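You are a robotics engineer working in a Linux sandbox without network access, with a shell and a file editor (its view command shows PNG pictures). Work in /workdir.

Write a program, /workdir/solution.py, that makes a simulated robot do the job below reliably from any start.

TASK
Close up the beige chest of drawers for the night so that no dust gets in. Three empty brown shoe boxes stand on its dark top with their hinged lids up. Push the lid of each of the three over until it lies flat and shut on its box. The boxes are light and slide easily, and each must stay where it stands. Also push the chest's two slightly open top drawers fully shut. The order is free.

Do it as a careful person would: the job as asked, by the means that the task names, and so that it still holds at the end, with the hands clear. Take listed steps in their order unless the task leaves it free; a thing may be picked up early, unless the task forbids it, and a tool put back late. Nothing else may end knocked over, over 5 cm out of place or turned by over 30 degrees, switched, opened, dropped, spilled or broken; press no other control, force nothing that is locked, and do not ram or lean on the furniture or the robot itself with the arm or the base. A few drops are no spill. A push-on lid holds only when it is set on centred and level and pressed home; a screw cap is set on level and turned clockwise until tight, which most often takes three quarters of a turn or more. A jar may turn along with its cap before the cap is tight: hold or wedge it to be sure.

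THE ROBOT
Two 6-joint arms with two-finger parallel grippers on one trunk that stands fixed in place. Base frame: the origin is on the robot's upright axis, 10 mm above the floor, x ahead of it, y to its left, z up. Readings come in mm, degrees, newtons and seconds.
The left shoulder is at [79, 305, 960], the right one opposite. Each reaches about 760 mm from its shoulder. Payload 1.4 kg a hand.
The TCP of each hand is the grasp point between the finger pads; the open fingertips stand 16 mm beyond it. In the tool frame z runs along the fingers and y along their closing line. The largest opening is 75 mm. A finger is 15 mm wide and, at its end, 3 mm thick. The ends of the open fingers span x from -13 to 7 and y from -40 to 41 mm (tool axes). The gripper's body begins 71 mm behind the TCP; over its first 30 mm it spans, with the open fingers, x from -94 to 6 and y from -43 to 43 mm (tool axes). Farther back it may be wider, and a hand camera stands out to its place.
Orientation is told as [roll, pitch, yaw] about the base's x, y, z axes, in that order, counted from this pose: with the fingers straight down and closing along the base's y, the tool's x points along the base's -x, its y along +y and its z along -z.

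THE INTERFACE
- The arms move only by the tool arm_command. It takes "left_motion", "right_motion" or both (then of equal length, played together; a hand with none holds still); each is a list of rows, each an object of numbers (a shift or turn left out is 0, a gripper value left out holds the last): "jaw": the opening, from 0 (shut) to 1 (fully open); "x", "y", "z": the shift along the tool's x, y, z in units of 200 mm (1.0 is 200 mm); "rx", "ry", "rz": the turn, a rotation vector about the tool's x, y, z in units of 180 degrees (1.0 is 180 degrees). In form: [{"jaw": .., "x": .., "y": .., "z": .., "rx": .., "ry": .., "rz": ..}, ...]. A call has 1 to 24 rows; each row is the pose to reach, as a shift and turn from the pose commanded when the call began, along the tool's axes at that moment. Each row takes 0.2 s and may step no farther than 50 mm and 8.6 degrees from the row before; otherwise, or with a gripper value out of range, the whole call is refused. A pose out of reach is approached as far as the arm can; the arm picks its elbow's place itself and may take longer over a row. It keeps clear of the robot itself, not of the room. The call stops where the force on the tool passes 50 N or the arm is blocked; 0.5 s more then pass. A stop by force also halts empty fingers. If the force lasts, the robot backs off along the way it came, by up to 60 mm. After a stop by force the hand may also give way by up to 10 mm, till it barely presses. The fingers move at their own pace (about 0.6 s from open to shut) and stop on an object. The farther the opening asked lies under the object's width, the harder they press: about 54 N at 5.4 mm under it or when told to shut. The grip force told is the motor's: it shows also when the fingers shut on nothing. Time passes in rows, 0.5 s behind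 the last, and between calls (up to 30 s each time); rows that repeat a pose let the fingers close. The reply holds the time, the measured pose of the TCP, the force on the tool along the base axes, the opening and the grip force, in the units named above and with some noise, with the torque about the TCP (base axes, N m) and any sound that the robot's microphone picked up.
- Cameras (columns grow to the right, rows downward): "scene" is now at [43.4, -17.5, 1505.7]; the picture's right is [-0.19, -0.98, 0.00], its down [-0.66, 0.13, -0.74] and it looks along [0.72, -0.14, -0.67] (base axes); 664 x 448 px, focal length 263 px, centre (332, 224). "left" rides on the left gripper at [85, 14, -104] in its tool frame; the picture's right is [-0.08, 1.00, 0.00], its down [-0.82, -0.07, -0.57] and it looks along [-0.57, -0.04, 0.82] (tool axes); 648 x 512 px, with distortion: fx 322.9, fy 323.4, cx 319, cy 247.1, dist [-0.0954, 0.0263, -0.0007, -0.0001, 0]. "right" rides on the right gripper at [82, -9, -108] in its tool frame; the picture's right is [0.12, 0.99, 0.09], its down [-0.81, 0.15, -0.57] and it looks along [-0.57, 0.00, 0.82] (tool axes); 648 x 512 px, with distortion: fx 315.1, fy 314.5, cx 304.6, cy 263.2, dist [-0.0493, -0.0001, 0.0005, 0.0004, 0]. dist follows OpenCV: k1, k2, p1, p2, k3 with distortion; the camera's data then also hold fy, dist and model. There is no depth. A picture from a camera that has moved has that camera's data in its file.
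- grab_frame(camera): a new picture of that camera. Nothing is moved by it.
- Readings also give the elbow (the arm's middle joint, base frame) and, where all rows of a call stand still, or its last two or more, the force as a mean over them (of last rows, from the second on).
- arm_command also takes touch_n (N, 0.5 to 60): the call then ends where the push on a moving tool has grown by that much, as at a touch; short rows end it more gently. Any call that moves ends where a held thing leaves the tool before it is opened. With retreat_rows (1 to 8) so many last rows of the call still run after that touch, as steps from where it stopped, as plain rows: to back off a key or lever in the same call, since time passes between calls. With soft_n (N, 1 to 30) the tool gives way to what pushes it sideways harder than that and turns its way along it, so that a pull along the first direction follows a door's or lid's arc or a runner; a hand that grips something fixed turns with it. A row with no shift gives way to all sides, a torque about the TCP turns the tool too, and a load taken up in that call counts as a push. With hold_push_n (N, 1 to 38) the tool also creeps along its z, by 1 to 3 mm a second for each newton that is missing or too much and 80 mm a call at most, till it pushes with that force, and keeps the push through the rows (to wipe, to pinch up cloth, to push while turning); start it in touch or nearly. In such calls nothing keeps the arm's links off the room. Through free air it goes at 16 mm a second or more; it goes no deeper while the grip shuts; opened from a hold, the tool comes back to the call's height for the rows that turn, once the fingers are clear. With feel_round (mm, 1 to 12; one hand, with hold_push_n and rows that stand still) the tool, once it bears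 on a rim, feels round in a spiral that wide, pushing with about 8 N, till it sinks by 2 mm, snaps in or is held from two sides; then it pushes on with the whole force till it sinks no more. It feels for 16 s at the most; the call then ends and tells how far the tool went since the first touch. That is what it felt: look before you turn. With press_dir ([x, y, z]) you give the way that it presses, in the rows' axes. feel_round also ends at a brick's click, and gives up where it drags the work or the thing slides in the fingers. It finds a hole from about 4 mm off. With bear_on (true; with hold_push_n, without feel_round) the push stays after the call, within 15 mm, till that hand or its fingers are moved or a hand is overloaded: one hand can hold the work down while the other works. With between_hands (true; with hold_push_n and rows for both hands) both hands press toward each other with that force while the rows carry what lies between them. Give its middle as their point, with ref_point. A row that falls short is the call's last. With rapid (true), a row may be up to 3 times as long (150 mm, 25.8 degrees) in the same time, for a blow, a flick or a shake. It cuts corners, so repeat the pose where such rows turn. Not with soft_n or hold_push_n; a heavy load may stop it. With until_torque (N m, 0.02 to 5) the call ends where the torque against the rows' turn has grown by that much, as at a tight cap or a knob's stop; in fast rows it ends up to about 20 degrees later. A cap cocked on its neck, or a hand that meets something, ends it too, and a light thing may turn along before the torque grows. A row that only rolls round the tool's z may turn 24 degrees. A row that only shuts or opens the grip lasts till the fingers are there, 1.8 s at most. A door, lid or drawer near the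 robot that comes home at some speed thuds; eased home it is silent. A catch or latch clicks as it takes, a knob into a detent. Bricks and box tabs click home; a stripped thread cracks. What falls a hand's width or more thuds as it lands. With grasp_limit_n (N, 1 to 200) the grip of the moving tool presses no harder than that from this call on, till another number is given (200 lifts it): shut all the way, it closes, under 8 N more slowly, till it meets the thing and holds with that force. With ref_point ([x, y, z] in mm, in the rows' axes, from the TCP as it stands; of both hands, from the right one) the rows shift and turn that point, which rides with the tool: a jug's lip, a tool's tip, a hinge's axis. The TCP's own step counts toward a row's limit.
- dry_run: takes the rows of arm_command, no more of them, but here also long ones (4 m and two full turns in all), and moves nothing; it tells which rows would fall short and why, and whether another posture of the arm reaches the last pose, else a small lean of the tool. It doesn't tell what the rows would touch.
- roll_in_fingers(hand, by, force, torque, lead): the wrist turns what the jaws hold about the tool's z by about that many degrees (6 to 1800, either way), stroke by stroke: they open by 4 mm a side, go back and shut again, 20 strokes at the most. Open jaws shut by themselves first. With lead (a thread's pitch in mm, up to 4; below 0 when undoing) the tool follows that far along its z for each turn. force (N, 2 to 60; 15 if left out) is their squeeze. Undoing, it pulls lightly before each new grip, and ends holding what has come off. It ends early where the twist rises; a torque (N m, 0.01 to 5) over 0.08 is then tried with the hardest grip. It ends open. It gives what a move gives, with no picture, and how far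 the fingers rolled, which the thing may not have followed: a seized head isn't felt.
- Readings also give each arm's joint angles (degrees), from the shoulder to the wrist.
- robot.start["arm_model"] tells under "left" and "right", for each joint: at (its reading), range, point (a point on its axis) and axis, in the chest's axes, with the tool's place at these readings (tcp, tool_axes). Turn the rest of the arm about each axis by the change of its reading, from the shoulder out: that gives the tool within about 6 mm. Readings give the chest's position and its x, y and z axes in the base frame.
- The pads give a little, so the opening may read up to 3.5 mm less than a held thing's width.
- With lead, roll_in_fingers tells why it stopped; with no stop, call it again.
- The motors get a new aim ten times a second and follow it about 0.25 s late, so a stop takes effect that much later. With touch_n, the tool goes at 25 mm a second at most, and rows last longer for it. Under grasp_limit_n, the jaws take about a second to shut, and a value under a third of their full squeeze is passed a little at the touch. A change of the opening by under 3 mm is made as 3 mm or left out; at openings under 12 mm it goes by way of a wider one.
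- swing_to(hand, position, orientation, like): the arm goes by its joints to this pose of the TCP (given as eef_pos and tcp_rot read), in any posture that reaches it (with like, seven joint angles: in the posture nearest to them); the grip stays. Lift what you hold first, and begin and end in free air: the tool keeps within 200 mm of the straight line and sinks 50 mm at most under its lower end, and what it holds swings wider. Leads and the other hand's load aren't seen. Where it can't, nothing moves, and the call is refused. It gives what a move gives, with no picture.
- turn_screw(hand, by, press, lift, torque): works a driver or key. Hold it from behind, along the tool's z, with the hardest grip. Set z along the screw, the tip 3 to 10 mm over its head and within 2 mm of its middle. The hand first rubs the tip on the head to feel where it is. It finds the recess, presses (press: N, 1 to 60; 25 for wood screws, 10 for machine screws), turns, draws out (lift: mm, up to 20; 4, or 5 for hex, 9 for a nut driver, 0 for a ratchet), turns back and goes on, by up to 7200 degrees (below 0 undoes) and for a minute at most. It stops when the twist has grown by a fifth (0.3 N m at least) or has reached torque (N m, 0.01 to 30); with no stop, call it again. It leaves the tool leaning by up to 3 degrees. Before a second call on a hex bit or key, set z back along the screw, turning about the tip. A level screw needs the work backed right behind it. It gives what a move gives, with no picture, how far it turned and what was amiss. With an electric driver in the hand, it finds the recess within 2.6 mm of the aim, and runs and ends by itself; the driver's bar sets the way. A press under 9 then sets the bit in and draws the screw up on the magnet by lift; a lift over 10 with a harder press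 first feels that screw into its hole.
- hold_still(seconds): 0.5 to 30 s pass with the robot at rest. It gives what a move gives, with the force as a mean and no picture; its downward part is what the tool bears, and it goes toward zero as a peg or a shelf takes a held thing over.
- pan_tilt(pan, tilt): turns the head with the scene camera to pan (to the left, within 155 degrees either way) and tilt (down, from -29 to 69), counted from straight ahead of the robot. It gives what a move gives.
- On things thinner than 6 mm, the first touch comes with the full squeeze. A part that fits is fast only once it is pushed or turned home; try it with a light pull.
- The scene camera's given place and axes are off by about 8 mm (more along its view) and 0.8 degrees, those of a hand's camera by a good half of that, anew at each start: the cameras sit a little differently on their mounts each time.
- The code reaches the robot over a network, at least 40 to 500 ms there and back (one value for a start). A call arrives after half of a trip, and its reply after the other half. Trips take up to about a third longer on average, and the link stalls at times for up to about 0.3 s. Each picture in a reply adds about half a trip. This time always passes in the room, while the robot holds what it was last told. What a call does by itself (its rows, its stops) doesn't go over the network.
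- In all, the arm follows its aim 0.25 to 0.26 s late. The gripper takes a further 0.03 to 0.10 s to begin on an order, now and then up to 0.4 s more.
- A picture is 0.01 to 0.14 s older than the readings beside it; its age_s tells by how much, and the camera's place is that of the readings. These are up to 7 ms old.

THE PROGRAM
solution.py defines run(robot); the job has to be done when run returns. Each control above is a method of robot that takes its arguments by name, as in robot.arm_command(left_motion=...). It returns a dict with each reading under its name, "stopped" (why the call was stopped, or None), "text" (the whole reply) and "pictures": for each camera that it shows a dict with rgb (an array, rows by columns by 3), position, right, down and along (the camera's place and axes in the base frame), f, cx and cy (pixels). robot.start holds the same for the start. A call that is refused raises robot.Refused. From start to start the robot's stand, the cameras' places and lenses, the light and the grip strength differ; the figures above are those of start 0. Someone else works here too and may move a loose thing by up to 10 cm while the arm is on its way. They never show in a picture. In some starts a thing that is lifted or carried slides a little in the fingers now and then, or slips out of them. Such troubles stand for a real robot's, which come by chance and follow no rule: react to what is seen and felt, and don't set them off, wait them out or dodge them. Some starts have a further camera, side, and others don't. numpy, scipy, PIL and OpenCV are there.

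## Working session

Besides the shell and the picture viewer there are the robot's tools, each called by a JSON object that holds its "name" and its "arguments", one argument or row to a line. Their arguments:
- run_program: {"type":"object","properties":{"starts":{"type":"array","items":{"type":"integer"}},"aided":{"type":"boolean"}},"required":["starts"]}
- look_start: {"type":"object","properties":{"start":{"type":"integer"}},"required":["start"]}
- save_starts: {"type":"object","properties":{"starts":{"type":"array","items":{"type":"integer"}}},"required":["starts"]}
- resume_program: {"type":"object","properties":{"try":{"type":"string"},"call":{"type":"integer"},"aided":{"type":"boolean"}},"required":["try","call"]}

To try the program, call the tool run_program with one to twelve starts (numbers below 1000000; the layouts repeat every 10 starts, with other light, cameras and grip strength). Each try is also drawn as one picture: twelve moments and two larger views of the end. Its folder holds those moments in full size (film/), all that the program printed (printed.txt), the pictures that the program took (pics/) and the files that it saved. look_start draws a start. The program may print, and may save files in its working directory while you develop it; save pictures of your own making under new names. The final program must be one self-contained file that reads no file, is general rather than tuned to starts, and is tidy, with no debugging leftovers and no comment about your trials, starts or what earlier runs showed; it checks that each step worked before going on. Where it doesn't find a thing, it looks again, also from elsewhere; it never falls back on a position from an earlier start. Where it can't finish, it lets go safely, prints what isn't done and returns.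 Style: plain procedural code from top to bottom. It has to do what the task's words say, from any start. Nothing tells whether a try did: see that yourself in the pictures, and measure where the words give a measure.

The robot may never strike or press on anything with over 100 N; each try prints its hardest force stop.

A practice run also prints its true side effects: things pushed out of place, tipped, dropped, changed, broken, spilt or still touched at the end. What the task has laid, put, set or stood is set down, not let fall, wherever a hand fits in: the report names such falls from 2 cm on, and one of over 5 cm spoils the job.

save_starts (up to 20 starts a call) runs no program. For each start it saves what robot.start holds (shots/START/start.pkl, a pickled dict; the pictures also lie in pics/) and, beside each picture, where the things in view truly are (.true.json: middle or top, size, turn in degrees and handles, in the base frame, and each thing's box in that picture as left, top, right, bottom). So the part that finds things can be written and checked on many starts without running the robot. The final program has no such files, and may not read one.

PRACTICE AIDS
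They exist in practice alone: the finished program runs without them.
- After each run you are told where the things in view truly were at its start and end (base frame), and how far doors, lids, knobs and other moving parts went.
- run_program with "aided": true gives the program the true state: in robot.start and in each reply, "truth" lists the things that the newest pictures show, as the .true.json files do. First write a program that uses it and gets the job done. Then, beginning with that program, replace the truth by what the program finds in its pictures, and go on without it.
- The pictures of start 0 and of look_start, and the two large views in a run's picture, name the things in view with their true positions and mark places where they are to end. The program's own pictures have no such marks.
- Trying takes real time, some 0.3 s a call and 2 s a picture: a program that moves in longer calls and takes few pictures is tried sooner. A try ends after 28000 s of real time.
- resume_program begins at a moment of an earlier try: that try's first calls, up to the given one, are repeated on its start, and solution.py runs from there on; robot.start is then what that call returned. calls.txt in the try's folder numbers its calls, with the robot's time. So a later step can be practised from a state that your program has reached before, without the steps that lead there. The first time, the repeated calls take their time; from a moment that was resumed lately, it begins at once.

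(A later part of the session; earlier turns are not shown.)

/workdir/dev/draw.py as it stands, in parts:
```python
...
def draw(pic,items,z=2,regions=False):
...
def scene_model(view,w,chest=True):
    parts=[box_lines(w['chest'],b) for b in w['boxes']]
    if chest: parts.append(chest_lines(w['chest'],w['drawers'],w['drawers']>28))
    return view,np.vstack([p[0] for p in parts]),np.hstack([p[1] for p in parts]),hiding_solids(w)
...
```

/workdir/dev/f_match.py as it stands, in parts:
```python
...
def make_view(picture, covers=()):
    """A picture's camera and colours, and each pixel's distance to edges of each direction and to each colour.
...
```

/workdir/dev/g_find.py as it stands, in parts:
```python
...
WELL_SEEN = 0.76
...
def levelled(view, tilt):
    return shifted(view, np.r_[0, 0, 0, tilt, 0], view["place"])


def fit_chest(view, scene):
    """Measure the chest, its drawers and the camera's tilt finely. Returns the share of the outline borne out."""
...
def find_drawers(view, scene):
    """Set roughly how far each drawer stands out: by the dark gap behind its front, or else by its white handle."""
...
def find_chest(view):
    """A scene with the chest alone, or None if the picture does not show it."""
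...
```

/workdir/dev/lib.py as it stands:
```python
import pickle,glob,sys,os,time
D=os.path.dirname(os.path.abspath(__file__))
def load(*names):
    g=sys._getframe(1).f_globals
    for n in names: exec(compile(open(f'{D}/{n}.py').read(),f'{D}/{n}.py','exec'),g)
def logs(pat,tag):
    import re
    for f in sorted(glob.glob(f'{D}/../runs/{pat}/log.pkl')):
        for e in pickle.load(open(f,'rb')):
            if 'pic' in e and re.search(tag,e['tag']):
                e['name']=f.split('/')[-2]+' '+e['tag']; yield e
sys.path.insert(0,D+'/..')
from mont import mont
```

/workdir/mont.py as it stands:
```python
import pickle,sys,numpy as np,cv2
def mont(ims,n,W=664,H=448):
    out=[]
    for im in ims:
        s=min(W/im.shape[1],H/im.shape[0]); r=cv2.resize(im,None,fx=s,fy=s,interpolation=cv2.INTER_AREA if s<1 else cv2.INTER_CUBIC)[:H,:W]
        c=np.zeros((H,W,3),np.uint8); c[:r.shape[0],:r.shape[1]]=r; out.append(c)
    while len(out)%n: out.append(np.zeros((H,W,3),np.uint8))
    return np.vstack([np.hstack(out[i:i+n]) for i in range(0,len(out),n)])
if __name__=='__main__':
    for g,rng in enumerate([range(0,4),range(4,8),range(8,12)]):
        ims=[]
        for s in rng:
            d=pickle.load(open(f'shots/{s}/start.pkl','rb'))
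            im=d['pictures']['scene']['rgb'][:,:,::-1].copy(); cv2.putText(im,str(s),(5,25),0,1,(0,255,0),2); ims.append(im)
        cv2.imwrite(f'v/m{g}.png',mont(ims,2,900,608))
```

{"name": "run_program", "arguments": {
  "starts": [100,211,322,433,544,655,766,877,988,1099]
}}

```text
start 100: the program ran to its end; ended at 323 s after 137 calls; force stops 0; side effects: none; picture: runs/015_start100/film.png
truly, at the start (base frame, mm): size thirty-five praia box lid middle [575.0, 125.0, 1121.0], turned to 85.2 degrees (shut 0.0, open 165.0); size thirty-seven praia box lid middle [541.0, -208.0, 1137.0], turned to 93.0 degrees (shut 0.0, open 165.0); size thirty-six praia box lid middle [549.0, -139.0, 1122.0], turned to 90.1 degrees (shut 0.0, open 165.0); insole chest second column first drawer middle [534.0, -277.0, 754.0], slid to 55.2 (shut 0.0, open 387.0); insole chest first column first drawer middle [588.0, 169.0, 754.0], slid to 55.2 (shut 0.0, open 387.0); shoe box middle [596.0, 203.0, 961.0], turned 165.0 degrees; lid middle [549.0, -543.0, 1025.0], turned -8.0 degrees; soda crystals tub middle [549.0, -543.0, 968.0], turned -8.0 degrees; shoe box middle [530.0, -302.0, 968.0], turned -7.0 degrees; insole middle [501.0, -385.0, 704.0], turned 176.0 degrees; insole middle [581.0, 281.0, 704.0], turned 174.0 degrees; insole middle [568.0, 171.0, 704.0], turned 172.0 degrees; shoe box middle [560.0, -50.0, 961.0], turned 173.0 degrees
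truly, at the end (base frame, mm): size thirty-five praia box lid middle [595.0, 206.0, 1009.0], turned to -0.0 degrees (shut 0.0, open 165.0); size thirty-seven praia box lid middle [532.0, -310.0, 1023.0], turned to -0.0 degrees (shut 0.0, open 165.0); size thirty-six praia box lid middle [563.0, -32.0, 1009.0], turned to -0.0 degrees (shut 0.0, open 165.0); insole chest second column first drawer middle [589.0, -284.0, 754.0], slid to -0.0 (shut 0.0, open 387.0); insole chest first column first drawer middle [642.0, 163.0, 754.0], slid to -0.0 (shut 0.0, open 387.0)
truly, parts that move: size thirty-five praia box lid turns from 0 (shut) to 165 (open) degrees: 85.2 at the start, -0 to 85.2 on the way, -0 at the end; size thirty-seven praia box lid turns from 0 (shut) to 165 (open) degrees: 93 at the start, -0 to 93 on the way, -0 at the end; size thirty-six praia box lid turns from 0 (shut) to 165 (open) degrees: 90.1 at the start, -0 to 90.1 on the way, -0 at the end; insole chest second column first drawer slides from 0 (shut) to 387 (open) mm: 55.2 at the start, -0 to 55.2 on the way, -0 at the end; insole chest first column first drawer slides from 0 (shut) to 387 (open) mm: 55.2 at the start, -0 to 55.2 on the way, -0 at the end; insole chest first column second drawer slides from 0 (shut) to 387 (open) mm: 0 at the start, 0 to 0 on the way, 0 at the end; insole chest second column second drawer slides from 0 (shut) to 387 (open) mm: 0 at the start, 0 to 0 on the way, 0 at the end; small spray bottle trigger turns from 0 (shut) to 20 (open) degrees: -0 at the start, -0 to -0 on the way, -0 at the end

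start 211: the program ran to its end; ended at 317 s after 147 calls; force stops 0; side effects: none; picture: runs/015_start211/film.png
truly, at the start (base frame, mm): size thirty-five praia box lid middle [610.0, 347.0, 1176.0], turned to 97.0 degrees (shut 0.0, open 165.0); size thirty-seven praia box lid middle [581.0, 21.0, 1192.0], turned to 87.6 degrees (shut 0.0, open 165.0); size thirty-six praia box lid middle [569.0, 92.0, 1177.0], turned to 96.0 degrees (shut 0.0, open 165.0); insole chest second column first drawer middle [557.0, -43.0, 796.0], slid to 57.3 (shut 0.0, open 401.0); insole chest first column first drawer middle [612.0, 419.0, 796.0], slid to 57.3 (shut 0.0, open 401.0); shoe box middle [591.0, 195.0, 1010.0], turned 168.0 degrees; shoe box middle [620.0, 453.0, 1010.0], turned 174.0 degrees; soda crystals tub middle [583.0, -324.0, 1018.0], turned 29.0 degrees; lid middle [583.0, -324.0, 1077.0], turned 29.0 degrees; insole middle [578.0, 308.0, 743.0], turned 172.0 degrees; insole chest third column first drawer middle [558.0, -513.0, 796.0], slid to 0.0 (shut 0.0, open 401.0); insole middle [592.0, 422.0, 743.0], turned 172.0 degrees; insole middle [550.0, 73.0, 743.0], turned 174.0 degrees; shoe box middle [564.0, -65.0, 1017.0], turned -11.0 degrees
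truly, at the end (base frame, mm): size thirty-five praia box lid middle [625.0, 469.0, 1060.0], turned to -0.0 degrees (shut 0.0, open 165.0); size thirty-seven praia box lid middle [562.0, -79.0, 1075.0], turned to -0.0 degrees (shut 0.0, open 165.0); size thirty-six praia box lid middle [594.0, 209.0, 1060.0], turned to -0.0 degrees (shut 0.0, open 165.0); insole chest second column first drawer middle [614.0, -50.0, 796.0], slid to -0.0 (shut 0.0, open 401.0); insole chest first column first drawer middle [669.0, 413.0, 796.0], slid to -0.0 (shut 0.0, open 401.0); shoe last middle [-346.0, 482.0, 1022.0], turned -97.0 degrees
truly, parts that move: size thirty-five praia box lid turns from 0 (shut) to 165 (open) degrees: 97 at the start, -0 to 97 on the way, -0 at the end; size thirty-seven praia box lid turns from 0 (shut) to 165 (open) degrees: 87.6 at the start, -0 to 87.6 on the way, -0 at the end; size thirty-six praia box lid turns from 0 (shut) to 165 (open) degrees: 96 at the start, -0 to 96 on the way, -0 at the end; insole chest second column first drawer slides from 0 (shut) to 401 (open) mm: 57.3 at the start, -0 to 57.3 on the way, -0 at the end; insole chest first column first drawer slides from 0 (shut) to 401 (open) mm: 57.3 at the start, -0 to 57.3 on the way, -0 at the end; insole chest third column first drawer slides from 0 (shut) to 401 (open) mm: 0 at the start, 0 to 0 on the way, 0 at the end; insole chest first column second drawer slides from 0 (shut) to 401 (open) mm: 0 at the start, 0 to 0 on the way, 0 at the end; insole chest second column second drawer slides from 0 (shut) to 401 (open) mm: 0 at the start, 0 to 0 on the way, 0 at the end

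start 322: the program ran to its end; ended at 323 s after 137 calls; force stops 0; side effects: none; picture: runs/015_start322/film.png
truly, at the start (base frame, mm): size thirty-five praia box lid middle [520.0, 433.0, 1185.0], turned to 97.0 degrees (shut 0.0, open 165.0); size thirty-seven praia box lid middle [552.0, 96.0, 1201.0], turned to 93.0 degrees (shut 0.0, open 165.0); size thirty-six praia box lid middle [552.0, 184.0, 1185.0], turned to 85.3 degrees (shut 0.0, open 165.0); insole chest second column first drawer middle [537.0, 28.0, 803.0], slid to 57.5 (shut 0.0, open 403.0); insole chest first column first drawer middle [517.0, 495.0, 803.0], slid to 57.5 (shut 0.0, open 403.0); shoe box middle [514.0, 540.0, 1018.0], turned -177.0 degrees; water bottle middle [507.0, -216.0, 1068.0], turned -121.0 degrees; lid middle [507.0, -216.0, 1167.0], turned -121.0 degrees; insole middle [496.0, 494.0, 750.0], turned -179.0 degrees; insole middle [492.0, 609.0, 750.0], turned -176.0 degrees; insole chest third column first drawer middle [614.0, -437.0, 803.0], slid to 0.0 (shut 0.0, open 403.0)
truly, at the end (base frame, mm): size thirty-five praia box lid middle [513.0, 541.0, 1068.0], turned to -0.0 degrees (shut 0.0, open 165.0); size thirty-seven praia box lid middle [547.0, -2.0, 1083.0], turned to -0.0 degrees (shut 0.0, open 165.0); size thirty-six praia box lid middle [530.0, 285.0, 1068.0], turned to -0.0 degrees (shut 0.0, open 165.0); insole chest second column first drawer middle [594.0, 30.0, 803.0], slid to -0.0 (shut 0.0, open 403.0); insole chest first column first drawer middle [575.0, 498.0, 803.0], slid to -0.0 (shut 0.0, open 403.0); shoe box middle [514.0, 523.0, 1018.0], turned -177.0 degrees
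truly, parts that move: size thirty-five praia box lid turns from 0 (shut) to 165 (open) degrees: 97 at the start, -0 to 97 on the way, -0 at the end; size thirty-seven praia box lid turns from 0 (shut) to 165 (open) degrees: 93 at the start, -0 to 93 on the way, -0 at the end; size thirty-six praia box lid turns from 0 (shut) to 165 (open) degrees: 85.3 at the start, -0 to 85.3 on the way, -0 at the end; insole chest second column first drawer slides from 0 (shut) to 403 (open) mm: 57.5 at the start, -0 to 57.5 on the way, -0 at the end; insole chest first column first drawer slides from 0 (shut) to 403 (open) mm: 57.5 at the start, -0 to 57.5 on the way, -0 at the end; insole chest third column first drawer slides from 0 (shut) to 403 (open) mm: 0 at the start, 0 to 0 on the way, 0 at the end; insole chest first column second drawer slides from 0 (shut) to 403 (open) mm: 0 at the start, 0 to 0 on the way, 0 at the end; insole chest second column second drawer slides from 0 (shut) to 403 (open) mm: 0 at the start, 0 to 0 on the way, 0 at the end

start 433: the program ran to its end; ended at 324 s after 137 calls; force stops 0; side effects: none; picture: runs/015_start433/film.png
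truly, at the start (base frame, mm): size thirty-five praia box lid middle [538.0, 368.0, 1185.0], turned to 108.0 degrees (shut 0.0, open 165.0); size thirty-seven praia box lid middle [541.0, 65.0, 1205.0], turned to 93.0 degrees (shut 0.0, open 165.0); size thirty-six praia box lid middle [534.0, 136.0, 1190.0], turned to 89.9 degrees (shut 0.0, open 165.0); insole chest second column first drawer middle [520.0, -5.0, 804.0], slid to 58.0 (shut 0.0, open 406.0); insole chest first column first drawer middle [548.0, 466.0, 804.0], slid to 58.0 (shut 0.0, open 406.0); shoe box middle [544.0, 498.0, 1021.0], turned 177.0 degrees; insole chest third column first drawer middle [550.0, -479.0, 804.0], slid to 0.0 (shut 0.0, open 406.0)
truly, at the end (base frame, mm): size thirty-five praia box lid middle [536.0, 504.0, 1071.0], turned to -0.0 degrees (shut 0.0, open 165.0); size thirty-seven praia box lid middle [524.0, -51.0, 1087.0], turned to -0.0 degrees (shut 0.0, open 165.0); size thirty-six praia box lid middle [536.0, 251.0, 1071.0], turned to -0.0 degrees (shut 0.0, open 165.0); insole chest second column first drawer middle [578.0, -9.0, 804.0], slid to -0.0 (shut 0.0, open 406.0); insole chest first column first drawer middle [606.0, 462.0, 804.0], slid to -0.0 (shut 0.0, open 406.0)
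truly, parts that move: size thirty-five praia box lid turns from 0 (shut) to 165 (open) degrees: 108 at the start, -0 to 108.4 on the way, -0 at the end; size thirty-seven praia box lid turns from 0 (shut) to 165 (open) degrees: 93 at the start, -0 to 93 on the way, -0 at the end; size thirty-six praia box lid turns from 0 (shut) to 165 (open) degrees: 89.9 at the start, -0 to 89.9 on the way, -0 at the end; insole chest second column first drawer slides from 0 (shut) to 406 (open) mm: 58 at the start, -0 to 58 on the way, -0 at the end; insole chest first column first drawer slides from 0 (shut) to 406 (open) mm: 58 at the start, -0 to 58 on the way, -0 at the end; insole chest third column first drawer slides from 0 (shut) to 406 (open) mm: 0 at the start, 0 to 0 on the way, 0 at the end; insole chest first column second drawer slides from 0 (shut) to 406 (open) mm: 0 at the start, 0 to 0 on the way, 0 at the end; insole chest second column second drawer slides from 0 (shut) to 406 (open) mm: 0 at the start, 0 to 0 on the way, 0 at the end

start 544: the program ran to its end; ended at 298 s after 139 calls; force stops 0; side effects: none; picture: runs/015_start544/film.png
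truly, at the start (base frame, mm): size thirty-five praia box lid middle [649.0, 381.0, 1177.0], turned to 90.7 degrees (shut 0.0, open 165.0); size thirty-seven praia box lid middle [622.0, 41.0, 1193.0], turned to 93.0 degrees (shut 0.0, open 165.0); size thirty-six praia box lid middle [636.0, 121.0, 1177.0], turned to 89.3 degrees (shut 0.0, open 165.0); insole chest second column first drawer middle [604.0, -28.0, 794.0], slid to 57.6 (shut 0.0, open 403.0); insole chest first column first drawer middle [650.0, 438.0, 794.0], slid to 57.6 (shut 0.0, open 403.0); insole middle [572.0, -141.0, 741.0], turned 177.0 degrees; insole middle [618.0, 325.0, 741.0], turned 173.0 degrees; shoe box middle [632.0, 213.0, 1009.0], turned -178.0 degrees; insole chest third column first drawer middle [616.0, -500.0, 794.0], slid to 0.0 (shut 0.0, open 403.0); insole middle [629.0, 440.0, 741.0], turned 173.0 degrees; insole middle [595.0, 88.0, 741.0], turned 175.0 degrees; kitchen roll middle [637.0, -393.0, 1068.0], turned -72.0 degrees; shoe box middle [602.0, -56.0, 1017.0], turned -12.0 degrees; shoe box middle [655.0, 475.0, 1009.0], turned 176.0 degrees; insole middle [583.0, -26.0, 741.0], turned 175.0 degrees
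truly, at the end (base frame, mm): size thirty-five praia box lid middle [655.0, 489.0, 1059.0], turned to -0.0 degrees (shut 0.0, open 165.0); size thirty-seven praia box lid middle [605.0, -72.0, 1075.0], turned to -0.0 degrees (shut 0.0, open 165.0); size thirty-six praia box lid middle [634.0, 223.0, 1059.0], turned to -0.0 degrees (shut 0.0, open 165.0); insole chest second column first drawer middle [661.0, -34.0, 794.0], slid to -0.0 (shut 0.0, open 403.0); insole chest first column first drawer middle [707.0, 433.0, 794.0], slid to -0.0 (shut 0.0, open 403.0); shoe last middle [-315.0, 481.0, 1021.0], turned -96.0 degrees
truly, parts that move: size thirty-five praia box lid turns from 0 (shut) to 165 (open) degrees: 90.7 at the start, -0 to 90.7 on the way, -0 at the end; size thirty-seven praia box lid turns from 0 (shut) to 165 (open) degrees: 93 at the start, -0 to 93 on the way, -0 at the end; size thirty-six praia box lid turns from 0 (shut) to 165 (open) degrees: 89.3 at the start, -0 to 89.7 on the way, -0 at the end; insole chest second column first drawer slides from 0 (shut) to 403 (open) mm: 57.6 at the start, -0 to 57.6 on the way, -0 at the end; insole chest first column first drawer slides from 0 (shut) to 403 (open) mm: 57.6 at the start, -0 to 57.6 on the way, -0 at the end; insole chest third column first drawer slides from 0 (shut) to 403 (open) mm: 0 at the start, 0 to 0 on the way, 0 at the end; insole chest first column second drawer slides from 0 (shut) to 403 (open) mm: 0 at the start, 0 to 0 on the way, 0 at the end; insole chest second column second drawer slides from 0 (shut) to 403 (open) mm: 0 at the start, 0 to 0 on the way, 0 at the end

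start 655: the program ran to its end; ended at 328 s after 139 calls; force stops 0; side effects: none; picture: runs/015_start655/film.png
truly, at the start (base frame, mm): size thirty-five praia box lid middle [577.0, 367.0, 1151.0], turned to 97.0 degrees (shut 0.0, open 165.0); size thirty-seven praia box lid middle [556.0, 67.0, 1165.0], turned to 100.4 degrees (shut 0.0, open 165.0); size thirty-six praia box lid middle [570.0, 135.0, 1151.0], turned to 85.6 degrees (shut 0.0, open 165.0); insole chest second column first drawer middle [557.0, -22.0, 778.0], slid to 56.1 (shut 0.0, open 392.0); insole chest first column first drawer middle [582.0, 433.0, 778.0], slid to 56.1 (shut 0.0, open 392.0); shoe box middle [582.0, 470.0, 988.0], turned 177.0 degrees; shoe box middle [576.0, 216.0, 988.0], turned 176.0 degrees; insole chest third column first drawer middle [587.0, -480.0, 778.0], slid to 0.0 (shut 0.0, open 392.0); lid middle [655.0, -334.0, 1053.0], turned 71.0 degrees; insole middle [562.0, 434.0, 727.0], turned 175.0 degrees
truly, at the end (base frame, mm): size thirty-five praia box lid middle [584.0, 490.0, 1036.0], turned to -0.0 degrees (shut 0.0, open 165.0); size thirty-seven praia box lid middle [564.0, -56.0, 1051.0], turned to -0.0 degrees (shut 0.0, open 165.0); size thirty-six praia box lid middle [588.0, 234.0, 1036.0], turned to -0.0 degrees (shut 0.0, open 165.0); insole chest second column first drawer middle [613.0, -25.0, 778.0], slid to -0.0 (shut 0.0, open 392.0); insole chest first column first drawer middle [638.0, 430.0, 778.0], slid to -0.0 (shut 0.0, open 392.0); shoe last middle [-358.0, 435.0, 1000.0], turned -93.0 degrees
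truly, parts that move: size thirty-five praia box lid turns from 0 (shut) to 165 (open) degrees: 97 at the start, -0 to 97.1 on the way, -0 at the end; size thirty-seven praia box lid turns from 0 (shut) to 165 (open) degrees: 100.4 at the start, -0 to 100.4 on the way, -0 at the end; size thirty-six praia box lid turns from 0 (shut) to 165 (open) degrees: 85.6 at the start, -0 to 85.6 on the way, -0 at the end; insole chest second column first drawer slides from 0 (shut) to 392 (open) mm: 56.1 at the start, -0 to 56.1 on the way, -0 at the end; insole chest first column first drawer slides from 0 (shut) to 392 (open) mm: 56.1 at the start, -0 to 56.1 on the way, -0 at the end; insole chest third column first drawer slides from 0 (shut) to 392 (open) mm: 0 at the start, 0 to 0 on the way, 0 at the end; insole chest first column second drawer slides from 0 (shut) to 392 (open) mm: 0 at the start, 0 to 0 on the way, 0 at the end; insole chest second column second drawer slides from 0 (shut) to 392 (open) mm: 0 at the start, 0 to 0 on the way, 0 at the end

start 766: the program ran to its end; ended at 314 s after 134 calls; force stops 0; side effects: none; picture: runs/015_start766/film.png
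truly, at the start (base frame, mm): size thirty-five praia box lid middle [548.0, 464.0, 1143.0], turned to 87.1 degrees (shut 0.0, open 165.0); size thirty-seven praia box lid middle [552.0, 93.0, 1156.0], turned to 79.9 degrees (shut 0.0, open 165.0); size thirty-six praia box lid middle [553.0, 193.0, 1143.0], turned to 85.5 degrees (shut 0.0, open 165.0); insole chest second column first drawer middle [559.0, 55.0, 775.0], slid to 55.4 (shut 0.0, open 388.0); insole chest first column first drawer middle [544.0, 506.0, 775.0], slid to 55.4 (shut 0.0, open 388.0); shoe box middle [542.0, 548.0, 982.0], turned -176.0 degrees; insole chest third column first drawer middle [629.0, -393.0, 775.0], slid to 0.0 (shut 0.0, open 388.0); insole middle [542.0, -56.0, 724.0], turned -175.0 degrees; shoe box middle [551.0, 274.0, 982.0], turned -178.0 degrees; shoe box middle [561.0, 23.0, 989.0], turned 8.0 degrees; insole middle [524.0, 505.0, 724.0], turned -179.0 degrees; insole middle [528.0, 394.0, 724.0], turned -179.0 degrees; insole middle [521.0, 616.0, 724.0], turned -177.0 degrees; insole middle [539.0, 55.0, 724.0], turned -177.0 degrees
truly, at the end (base frame, mm): size thirty-five praia box lid middle [547.0, 571.0, 1030.0], turned to -0.0 degrees (shut 0.0, open 165.0); size thirty-seven praia box lid middle [561.0, 2.0, 1045.0], turned to -0.0 degrees (shut 0.0, open 165.0); size thirty-six praia box lid middle [551.0, 292.0, 1030.0], turned to -0.0 degrees (shut 0.0, open 165.0); insole chest second column first drawer middle [614.0, 57.0, 775.0], slid to -0.0 (shut 0.0, open 388.0); insole chest first column first drawer middle [599.0, 507.0, 775.0], slid to -0.0 (shut 0.0, open 388.0)
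truly, parts that move: size thirty-five praia box lid turns from 0 (shut) to 165 (open) degrees: 87.1 at the start, -0 to 87.1 on the way, -0 at the end; size thirty-seven praia box lid turns from 0 (shut) to 165 (open) degrees: 79.9 at the start, -0 to 79.9 on the way, -0 at the end; size thirty-six praia box lid turns from 0 (shut) to 165 (open) degrees: 85.5 at the start, -0 to 85.5 on the way, -0 at the end; insole chest second column first drawer slides from 0 (shut) to 388 (open) mm: 55.4 at the start, -0 to 55.4 on the way, -0 at the end; insole chest first column first drawer slides from 0 (shut) to 388 (open) mm: 55.4 at the start, -0 to 55.4 on the way, -0 at the end; insole chest third column first drawer slides from 0 (shut) to 388 (open) mm: 0 at the start, 0 to 0 on the way, 0 at the end; insole chest first column second drawer slides from 0 (shut) to 388 (open) mm: 0 at the start, 0 to 0 on the way, 0 at the end; insole chest second column second drawer slides from 0 (shut) to 388 (open) mm: 0 at the start, 0 to 0 on the way, 0 at the end

start 877: the program ran to its end; ended at 320 s after 136 calls; force stops 0; side effects: none; picture: runs/015_start877/film.png
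truly, at the start (base frame, mm): size thirty-five praia box lid middle [594.0, -130.0, 1263.0], turned to 91.8 degrees (shut 0.0, open 165.0); size thirty-seven praia box lid middle [583.0, -514.0, 1277.0], turned to 80.1 degrees (shut 0.0, open 165.0); size thirty-six praia box lid middle [600.0, -424.0, 1263.0], turned to 91.1 degrees (shut 0.0, open 165.0); insole chest second column first drawer middle [579.0, -568.0, 854.0], slid to 61.5 (shut 0.0, open 431.0); insole chest first column first drawer middle [593.0, -68.0, 854.0], slid to 61.5 (shut 0.0, open 431.0); shoe box middle [576.0, -592.0, 1091.0], turned -5.0 degrees; shoe box middle [594.0, -323.0, 1083.0], turned -176.0 degrees; insole middle [560.0, -445.0, 797.0], turned 179.0 degrees; insole middle [557.0, -568.0, 797.0], turned 179.0 degrees; insole middle [574.0, 55.0, 797.0], turned 180.0 degrees; shoe box middle [601.0, -27.0, 1083.0], turned 176.0 degrees
truly, at the end (base frame, mm): size thirty-five praia box lid middle [604.0, -14.0, 1137.0], turned to -0.0 degrees (shut 0.0, open 165.0); size thirty-seven praia box lid middle [576.0, -604.0, 1153.0], turned to -0.0 degrees (shut 0.0, open 165.0); size thirty-six praia box lid middle [596.0, -309.0, 1137.0], turned to -0.0 degrees (shut 0.0, open 165.0); insole chest second column first drawer middle [641.0, -570.0, 854.0], slid to -0.0 (shut 0.0, open 431.0); insole chest first column first drawer middle [654.0, -70.0, 854.0], slid to -0.0 (shut 0.0, open 431.0)
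truly, parts that move: size thirty-five praia box lid turns from 0 (shut) to 165 (open) degrees: 91.8 at the start, -0 to 91.8 on the way, -0 at the end; size thirty-seven praia box lid turns from 0 (shut) to 165 (open) degrees: 80.1 at the start, -0 to 80.1 on the way, -0 at the end; size thirty-six praia box lid turns from 0 (shut) to 165 (open) degrees: 91.1 at the start, -0 to 91.1 on the way, -0 at the end; insole chest second column first drawer slides from 0 (shut) to 431 (open) mm: 61.5 at the start, -0 to 61.5 on the way, -0 at the end; insole chest first column first drawer slides from 0 (shut) to 431 (open) mm: 61.5 at the start, -0 to 61.5 on the way, -0 at the end; insole chest first column second drawer slides from 0 (shut) to 431 (open) mm: 0 at the start, 0 to 0 on the way, 0 at the end; insole chest second column second drawer slides from 0 (shut) to 431 (open) mm: 0 at the start, 0 to 0 on the way, 0 at the end

start 988: the program ran to its end; ended at 341 s after 142 calls; force stops 0; side effects: open box was pushed out of place; open box was pushed out of place; picture: runs/015_start988/film.png
truly, at the start (base frame, mm): size thirty-five praia box lid middle [659.0, 182.0, 1172.0], turned to 86.0 degrees (shut 0.0, open 165.0); size thirty-seven praia box lid middle [648.0, -153.0, 1186.0], turned to 100.1 degrees (shut 0.0, open 165.0); size thirty-six praia box lid middle [646.0, -102.0, 1172.0], turned to 96.0 degrees (shut 0.0, open 165.0); insole chest second column first drawer middle [652.0, -240.0, 794.0], slid to 56.8 (shut 0.0, open 398.0); insole chest first column first drawer middle [659.0, 222.0, 794.0], slid to 56.8 (shut 0.0, open 398.0); insole middle [630.0, -353.0, 742.0], turned -178.0 degrees; insole middle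 [632.0, -240.0, 742.0], turned -180.0 degrees; shoe box middle [649.0, -265.0, 1014.0], turned 1.0 degrees; insole middle [641.0, 336.0, 742.0], turned -180.0 degrees; shoe box middle [662.0, 266.0, 1006.0], turned 178.0 degrees; insole middle [639.0, 223.0, 742.0], turned 178.0 degrees; insole middle [634.0, -126.0, 742.0], turned -180.0 degrees; insole middle [637.0, 109.0, 742.0], turned 178.0 degrees; water bottle middle [669.0, -498.0, 1056.0], turned -118.0 degrees
truly, at the end (base frame, mm): size thirty-five praia box lid middle [700.0, 67.0, 1063.0], turned to 165.0 degrees (shut 0.0, open 165.0); size thirty-seven praia box lid middle [648.0, -77.0, 1111.0], turned to 162.8 degrees (shut 0.0, open 165.0); size thirty-six praia box lid middle [708.0, -58.0, 1101.0], turned to 22.8 degrees (shut 0.0, open 165.0); insole chest second column first drawer middle [709.0, -241.0, 794.0], slid to -0.0 (shut 0.0, open 398.0); insole chest first column first drawer middle [716.0, 222.0, 794.0], slid to -0.0 (shut 0.0, open 398.0)
truly, parts that move: size thirty-five praia box lid turns from 0 (shut) to 165 (open) degrees: 86 at the start, 86 to 165 on the way, 165 at the end; size thirty-seven praia box lid turns from 0 (shut) to 165 (open) degrees: 100.1 at the start, 95.9 to 162.8 on the way, 162.8 at the end; size thirty-six praia box lid turns from 0 (shut) to 165 (open) degrees: 96 at the start, 22.4 to 96 on the way, 22.8 at the end; insole chest second column first drawer slides from 0 (shut) to 398 (open) mm: 56.8 at the start, -0 to 56.8 on the way, -0 at the end; insole chest first column first drawer slides from 0 (shut) to 398 (open) mm: 56.8 at the start, -0 to 56.8 on the way, -0 at the end; insole chest first column second drawer slides from 0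 (shut) to 398 (open) mm: 0 at the start, 0 to 0 on the way, 0 at the end; insole chest second column second drawer slides from 0 (shut) to 398 (open) mm: 0 at the start, 0 to 0 on the way, 0 at the end
Stopped: I could not get a clear view to check the last step.
Not done: the lid of box 1 from the left was not seen to be shut.
Not done: the lid of box 2 from the left was not seen to be shut.
Not done: the lid of box 3 from the left was not seen to be shut.

start 1099: the program ran to its end; ended at 248 s after 99 calls; force stops 1, the hardest at 50 N; side effects: open box tipped; open box was pushed out of place; open box was dropped, not set down; picture: runs/015_start1099/film.png
truly, at the start (base frame, mm): size thirty-five praia box lid middle [574.0, 206.0, 1171.0], turned to 89.9 degrees (shut 0.0, open 165.0); size thirty-seven praia box lid middle [572.0, -143.0, 1186.0], turned to 93.0 degrees (shut 0.0, open 165.0); size thirty-six praia box lid middle [584.0, -89.0, 1169.0], turned to 101.8 degrees (shut 0.0, open 165.0); insole chest second column first drawer middle [579.0, -206.0, 789.0], slid to 57.4 (shut 0.0, open 402.0); insole chest first column first drawer middle [575.0, 260.0, 789.0], slid to 57.4 (shut 0.0, open 402.0); insole middle [559.0, -322.0, 736.0], turned -177.0 degrees; shoe box middle [578.0, -241.0, 1011.0], turned 4.0 degrees; insole middle [558.0, -207.0, 736.0], turned -179.0 degrees; shoe box middle [573.0, 299.0, 1003.0], turned -180.0 degrees; insole middle [557.0, -92.0, 736.0], turned -178.0 degrees; insole middle [553.0, 375.0, 736.0], turned -178.0 degrees
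truly, at the end (base frame, mm): size thirty-five praia box lid middle [548.0, 240.0, 1170.0], turned to 97.1 degrees (shut 0.0, open 165.0); size thirty-seven praia box lid middle [575.0, -249.0, 1068.0], turned to -0.0 degrees (shut 0.0, open 165.0); size thirty-six praia box lid middle [286.0, 238.0, 146.0], turned to -0.0 degrees (shut 0.0, open 165.0); insole chest second column first drawer middle [636.0, -206.0, 789.0], slid to -0.0 (shut 0.0, open 402.0); insole chest first column first drawer middle [632.0, 261.0, 789.0], slid to -0.0 (shut 0.0, open 402.0); shoe box middle [573.0, -231.0, 1011.0], turned 7.0 degrees
truly, parts that move: size thirty-five praia box lid turns from 0 (shut) to 165 (open) degrees: 89.9 at the start, 89.9 to 97.1 on the way, 97.1 at the end; size thirty-seven praia box lid turns from 0 (shut) to 165 (open) degrees: 93 at the start, -0 to 93 on the way, -0 at the end; size thirty-six praia box lid turns from 0 (shut) to 165 (open) degrees: 101.8 at the start, -0 to 101.8 on the way, -0 at the end; insole chest second column first drawer slides from 0 (shut) to 402 (open) mm: 57.4 at the start, -0 to 57.4 on the way, -0 at the end; insole chest first column first drawer slides from 0 (shut) to 402 (open) mm: 57.4 at the start, -0 to 57.4 on the way, -0 at the end; insole chest first column second drawer slides from 0 (shut) to 402 (open) mm: 0 at the start, 0 to 0 on the way, 0 at the end; insole chest second column second drawer slides from 0 (shut) to 402 (open) mm: 0 at the start, 0 to 0 on the way, 0 at the end
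Stopped: I could not get a clear view to check the last step.
Not done: top drawer 1 from the left was not seen to be shut.
Not done: the lid of box 1 from the left was not seen to be shut.
Not done: the lid of box 2 from the left was not seen to be shut.
Not done: the lid of box 3 from the left was not seen to be shut.
```

View /workdir/runs/015_start988/film.png

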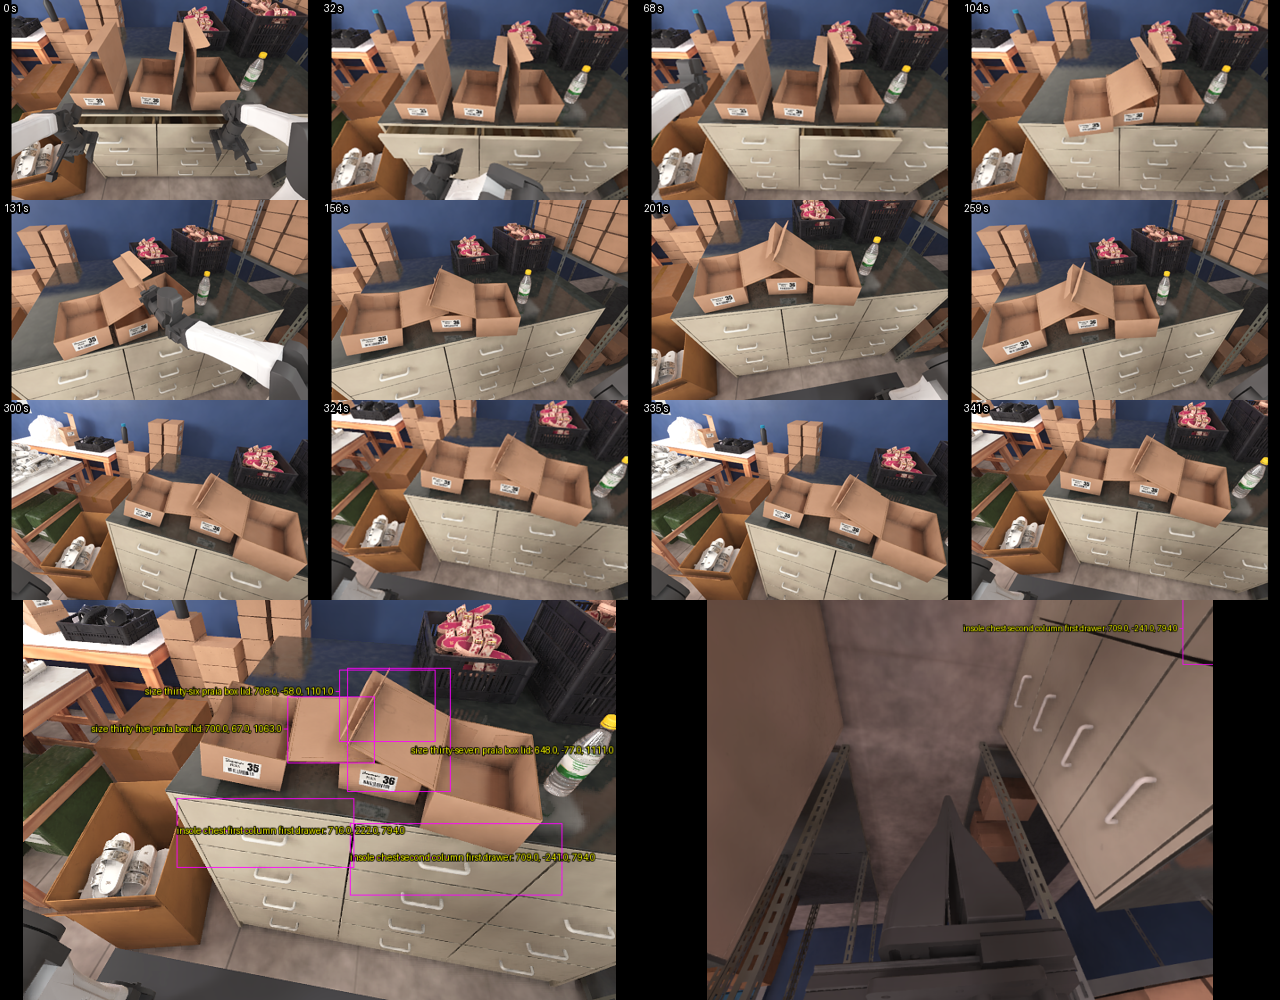

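View /workdir/runs/015_start1099/film.png

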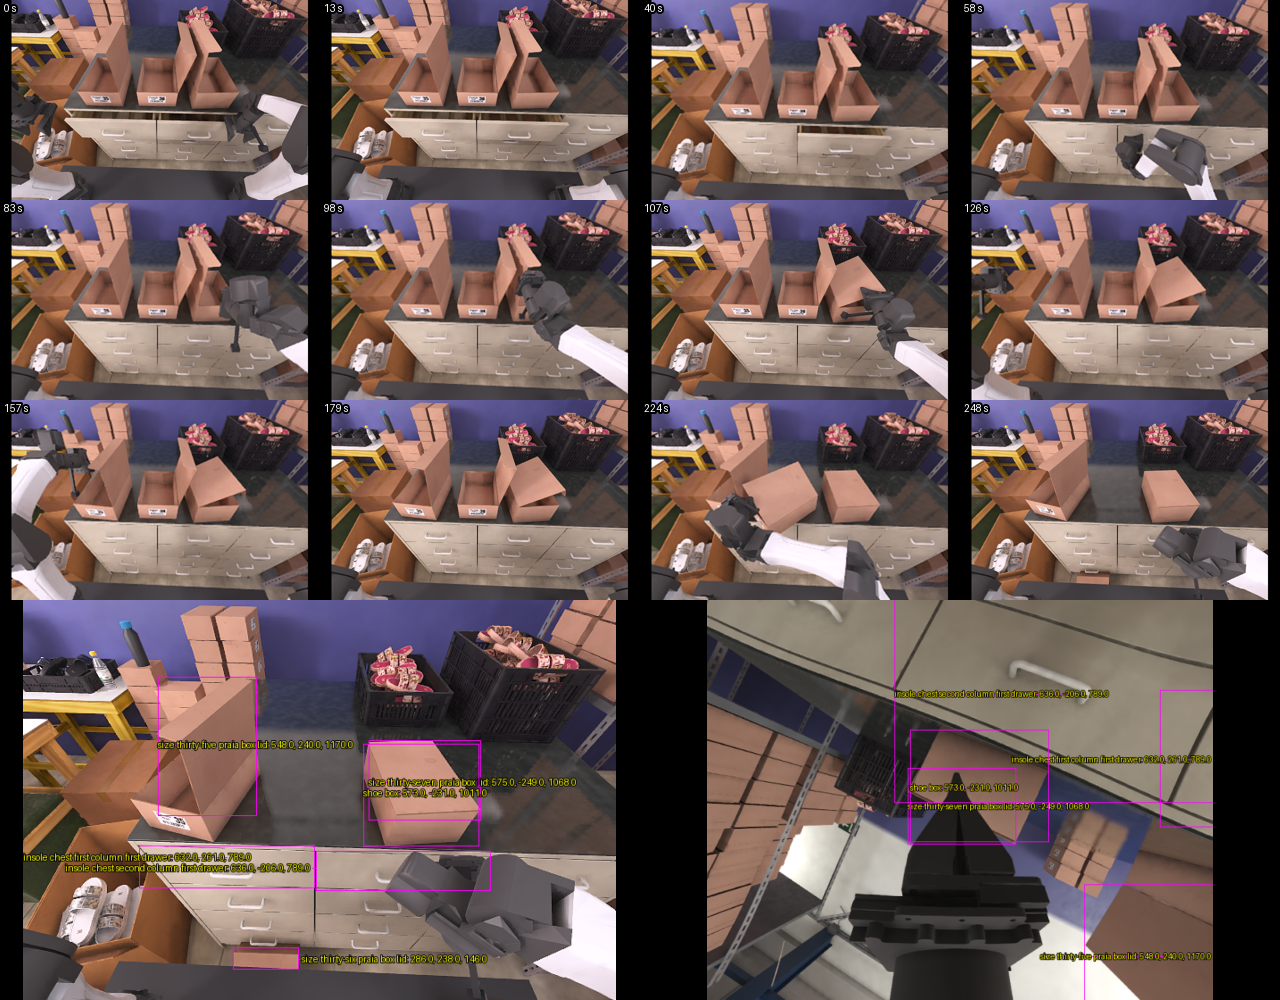

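```bash
cd /workdir/runs; ls 015_start988/pics | grep png | tr '\n' ' '; echo; ls 015_start1099/pics | grep png| tr '\n' ' '; echo; head -12 015_start988/calls.txt | cut -c1-100; cat 015_start988/pics/$(ls 015_start988/pics | grep json | sed -n 5p) | head -c 900
```

```text
000_left.png 000_right.png 000_scene.png 000_side.png 009_scene.png 011_scene.png 030_scene.png 050_scene.png 052_scene.png 056_right.png 058_right.png 059_scene.png 065_scene.png 067_scene.png 069_scene.png 071_scene.png 080_scene.png 082_scene.png 084_scene.png 099_scene.png 101_scene.png 103_scene.png 105_scene.png 107_scene.png 126_scene.png 128_scene.png 142_scene.png 144_scene.png 146_scene.png 148_scene.png 150_scene.png 154_right.png 161_scene.png 163_scene.png 165_scene.png 167_scene.png 169_scene.png 
000_left.png 000_right.png 000_scene.png 000_side.png 009_scene.png 011_scene.png 023_scene.png 037_scene.png 042_right.png 045_right.png 046_scene.png 052_scene.png 054_scene.png 056_scene.png 058_scene.png 065_scene.png 081_scene.png 095_scene.png 108_scene.png 
1 4.2 s arm_command
2 5.0 s arm_command
3 5.8 s swing_to
4 9.9 s arm_command
5 10.7 s arm_command
6 11.6 s swing_to
7 11.7 s grab_frame
8 14.3 s pan_tilt
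9 14.5 s grab_frame
10 26.3 s arm_command
11 31.6 s arm_command
12 32.6 s arm_command
{"position": [41.6, -3.3, 1499.8], "right": [-0.0373, -0.9993, 0.0], "down": [-0.7209, 0.0269, -0.6925], "along": [0.692, -0.0258, -0.7214], "f": 335.3, "cx": 332.0, "cy": 224.0, "age_s": 0.024}
```

```bash
cd /workdir/dev; cat > t_replay.py <<'E'
from lib import *
import json
load('a_geom','b_model','c_arm','f_match','g_find','d_plan','e_move','h_act','draw')
def pic(run,n,cam='scene'):
    f=f'{D}/../runs/{run}/pics/{int(n):03d}_{cam}';p=json.load(open(f+'.json'));p['rgb']=cv2.imread(f+'.png')[:,:,::-1].copy();return p
_fb=fit_box
def fit_box(*a):
    r=_fb(*a);SH.append(r[1]);return r
if __name__=='__main__':
    run,first,*ns=sys.argv[1:];ims=[]
    sc=find_chest(make_view(pic(run,first)));print(sc)
    for k,n in enumerate(ns):
        SH=[];p=pic(run,n);view,fresh=make_view(p),copy.deepcopy(sc)
        fit_chest(view, fresh);find_drawers(levelled(view, fresh["tilt"]), fresh);c=fit_chest(view,fresh);v=levelled(view, fresh["tilt"]);ok=(find_boxes_again if sc['boxes'] else find_boxes)(v, fresh)
        print(n,round(c,2),np.array(SH[-3:]),fresh['chest'],fresh['tilt'],fresh['drawers'],np.array(fresh['boxes']).round(1).tolist())
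        if ok and c>WELL_SEEN: sc=fresh
        pickle.dump(sc,open(f'/tmp/sc_{run}_{n}.pkl','wb'));ims.append(draw(p['rgb'] is not None and p,[scene_model(v,fresh)],z=1))
    cv2.imwrite(D+'/../v/a.png',mont(ims,2,664,448))
E
python t_replay.py 015_start988 9 11 30; cp ../v/a.png /tmp/b.png; python t_replay.py 015_start1099 9 11 23 37 65 81 95; python -c "
import cv2,numpy as np
cv2.imwrite('../v/a.png',np.vstack([cv2.imread('/tmp/b.png'),cv2.imread('../v/a.png')[:896]]))"
```

```text
{'chest': array([491.16,  -5.56,  -1.85,   0.96]), 'drawers': array([57.  , 57.13]), 'boxes': [], 'tilt': array([-0.24, -0.39])}
11 0.99 [0.92 0.99 0.9 ] [491.55  -7.27  -1.82   0.96] [-0.37 -0.46] [57.61 57.69] [[667.6, 265.7, -3.2, 86.5, 109.0, 1.0, 1.0], [662.1, -3.5, -8.4, 96.5, 108.4, 1.0, 1.0], [646.6, -273.1, -0.1, 100.7, 124.6, 1.0, -1.0]]
30 0.98 [0.87 0.94 0.88] [509.38  -1.68  -2.3    0.95] [ 0.22 -1.07] [ 1.67 59.12] [[688.2, 277.0, -2.8, 2.5, 109.0, 1.0, 1.0], [680.2, -0.1, -8.2, 1.5, 108.4, 1.0, 1.0], [662.1, -270.6, -0.1, 2.0, 124.6, 1.0, -1.0]]
{'chest': array([418.65,  23.32,   0.41,   0.96]), 'drawers': array([57.56, 57.45]), 'boxes': [], 'tilt': array([-0.75, -0.75])}
11 0.99 [0.98 0.96 0.92] [418.35  21.19   0.53   0.96] [-0.83 -0.77] [57.46 57.5 ] [[579.9, 295.9, 0.2, 90.5, 109.2, 1.0, 1.0], [590.1, 23.4, 1.2, 102.5, 107.8, 1.0, 1.0], [586.2, -248.1, 3.8, 93.5, 124.3, 1.0, -1.0]]
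23 0.99 [0.9  0.96 0.81] [431.79  27.88   0.07   0.95] [-0.16 -1.18] [ 2.64 60.05] [[595.6, 307.9, 0.5, 2.4, 109.2, 1.0, 1.0], [603.6, 26.3, 1.1, 3.0, 107.8, 1.0, 1.0], [598.1, -252.9, 1.8, 92.7, 124.3, 1.0, -1.0]]
37 0.99 [0.92 0.98 0.81] [429.05  19.48   0.25   0.95] [-0.43 -1.08] [2.04 0.7 ] [[592.4, 304.1, 0.4, 1.4, 109.2, 1.0, 1.0], [601.1, 24.6, 1.0, 1.5, 107.8, 1.0, 1.0], [596.3, -253.7, 2.1, 93.1, 124.3, 1.0, -1.0]]
65 0.99 [0.9  0.96 0.83] [430.65  25.79   0.11   0.95] [-0.23 -1.13] [2.48 0.95] [[594.3, 306.8, 0.5, 2.1, 109.2, 1.0, 1.0], [602.6, 26.0, 1.1, 2.3, 107.8, 1.0, 1.0], [593.6, -245.0, 6.7, 31.0, 124.3, 1.0, -1.0]]
81 0.99 [0.89 0.95 0.83] [432.94  30.08   0.02   0.95] [-0.1  -1.24] [2.53 0.93] [[588.6, 325.3, -4.1, 2.3, 109.2, 1.0, 1.0], [604.7, 26.9, 1.0, 3.3, 107.8, 1.0, 1.0], [595.7, -245.0, 6.6, 31.6, 124.3, 1.0, -1.0]]
95 0.99 [0.91 0.94 0.83] [432.22  29.76   0.03   0.95] [-0.11 -1.19] [2.7  0.95] [[592.8, 329.5, -5.1, 2.3, 109.2, 1.0, 1.0], [604.0, 26.7, 1.2, 3.2, 107.8, 1.0, 1.0], [594.9, -244.9, 6.7, 31.4, 124.3, 1.0, -1.0]]
```

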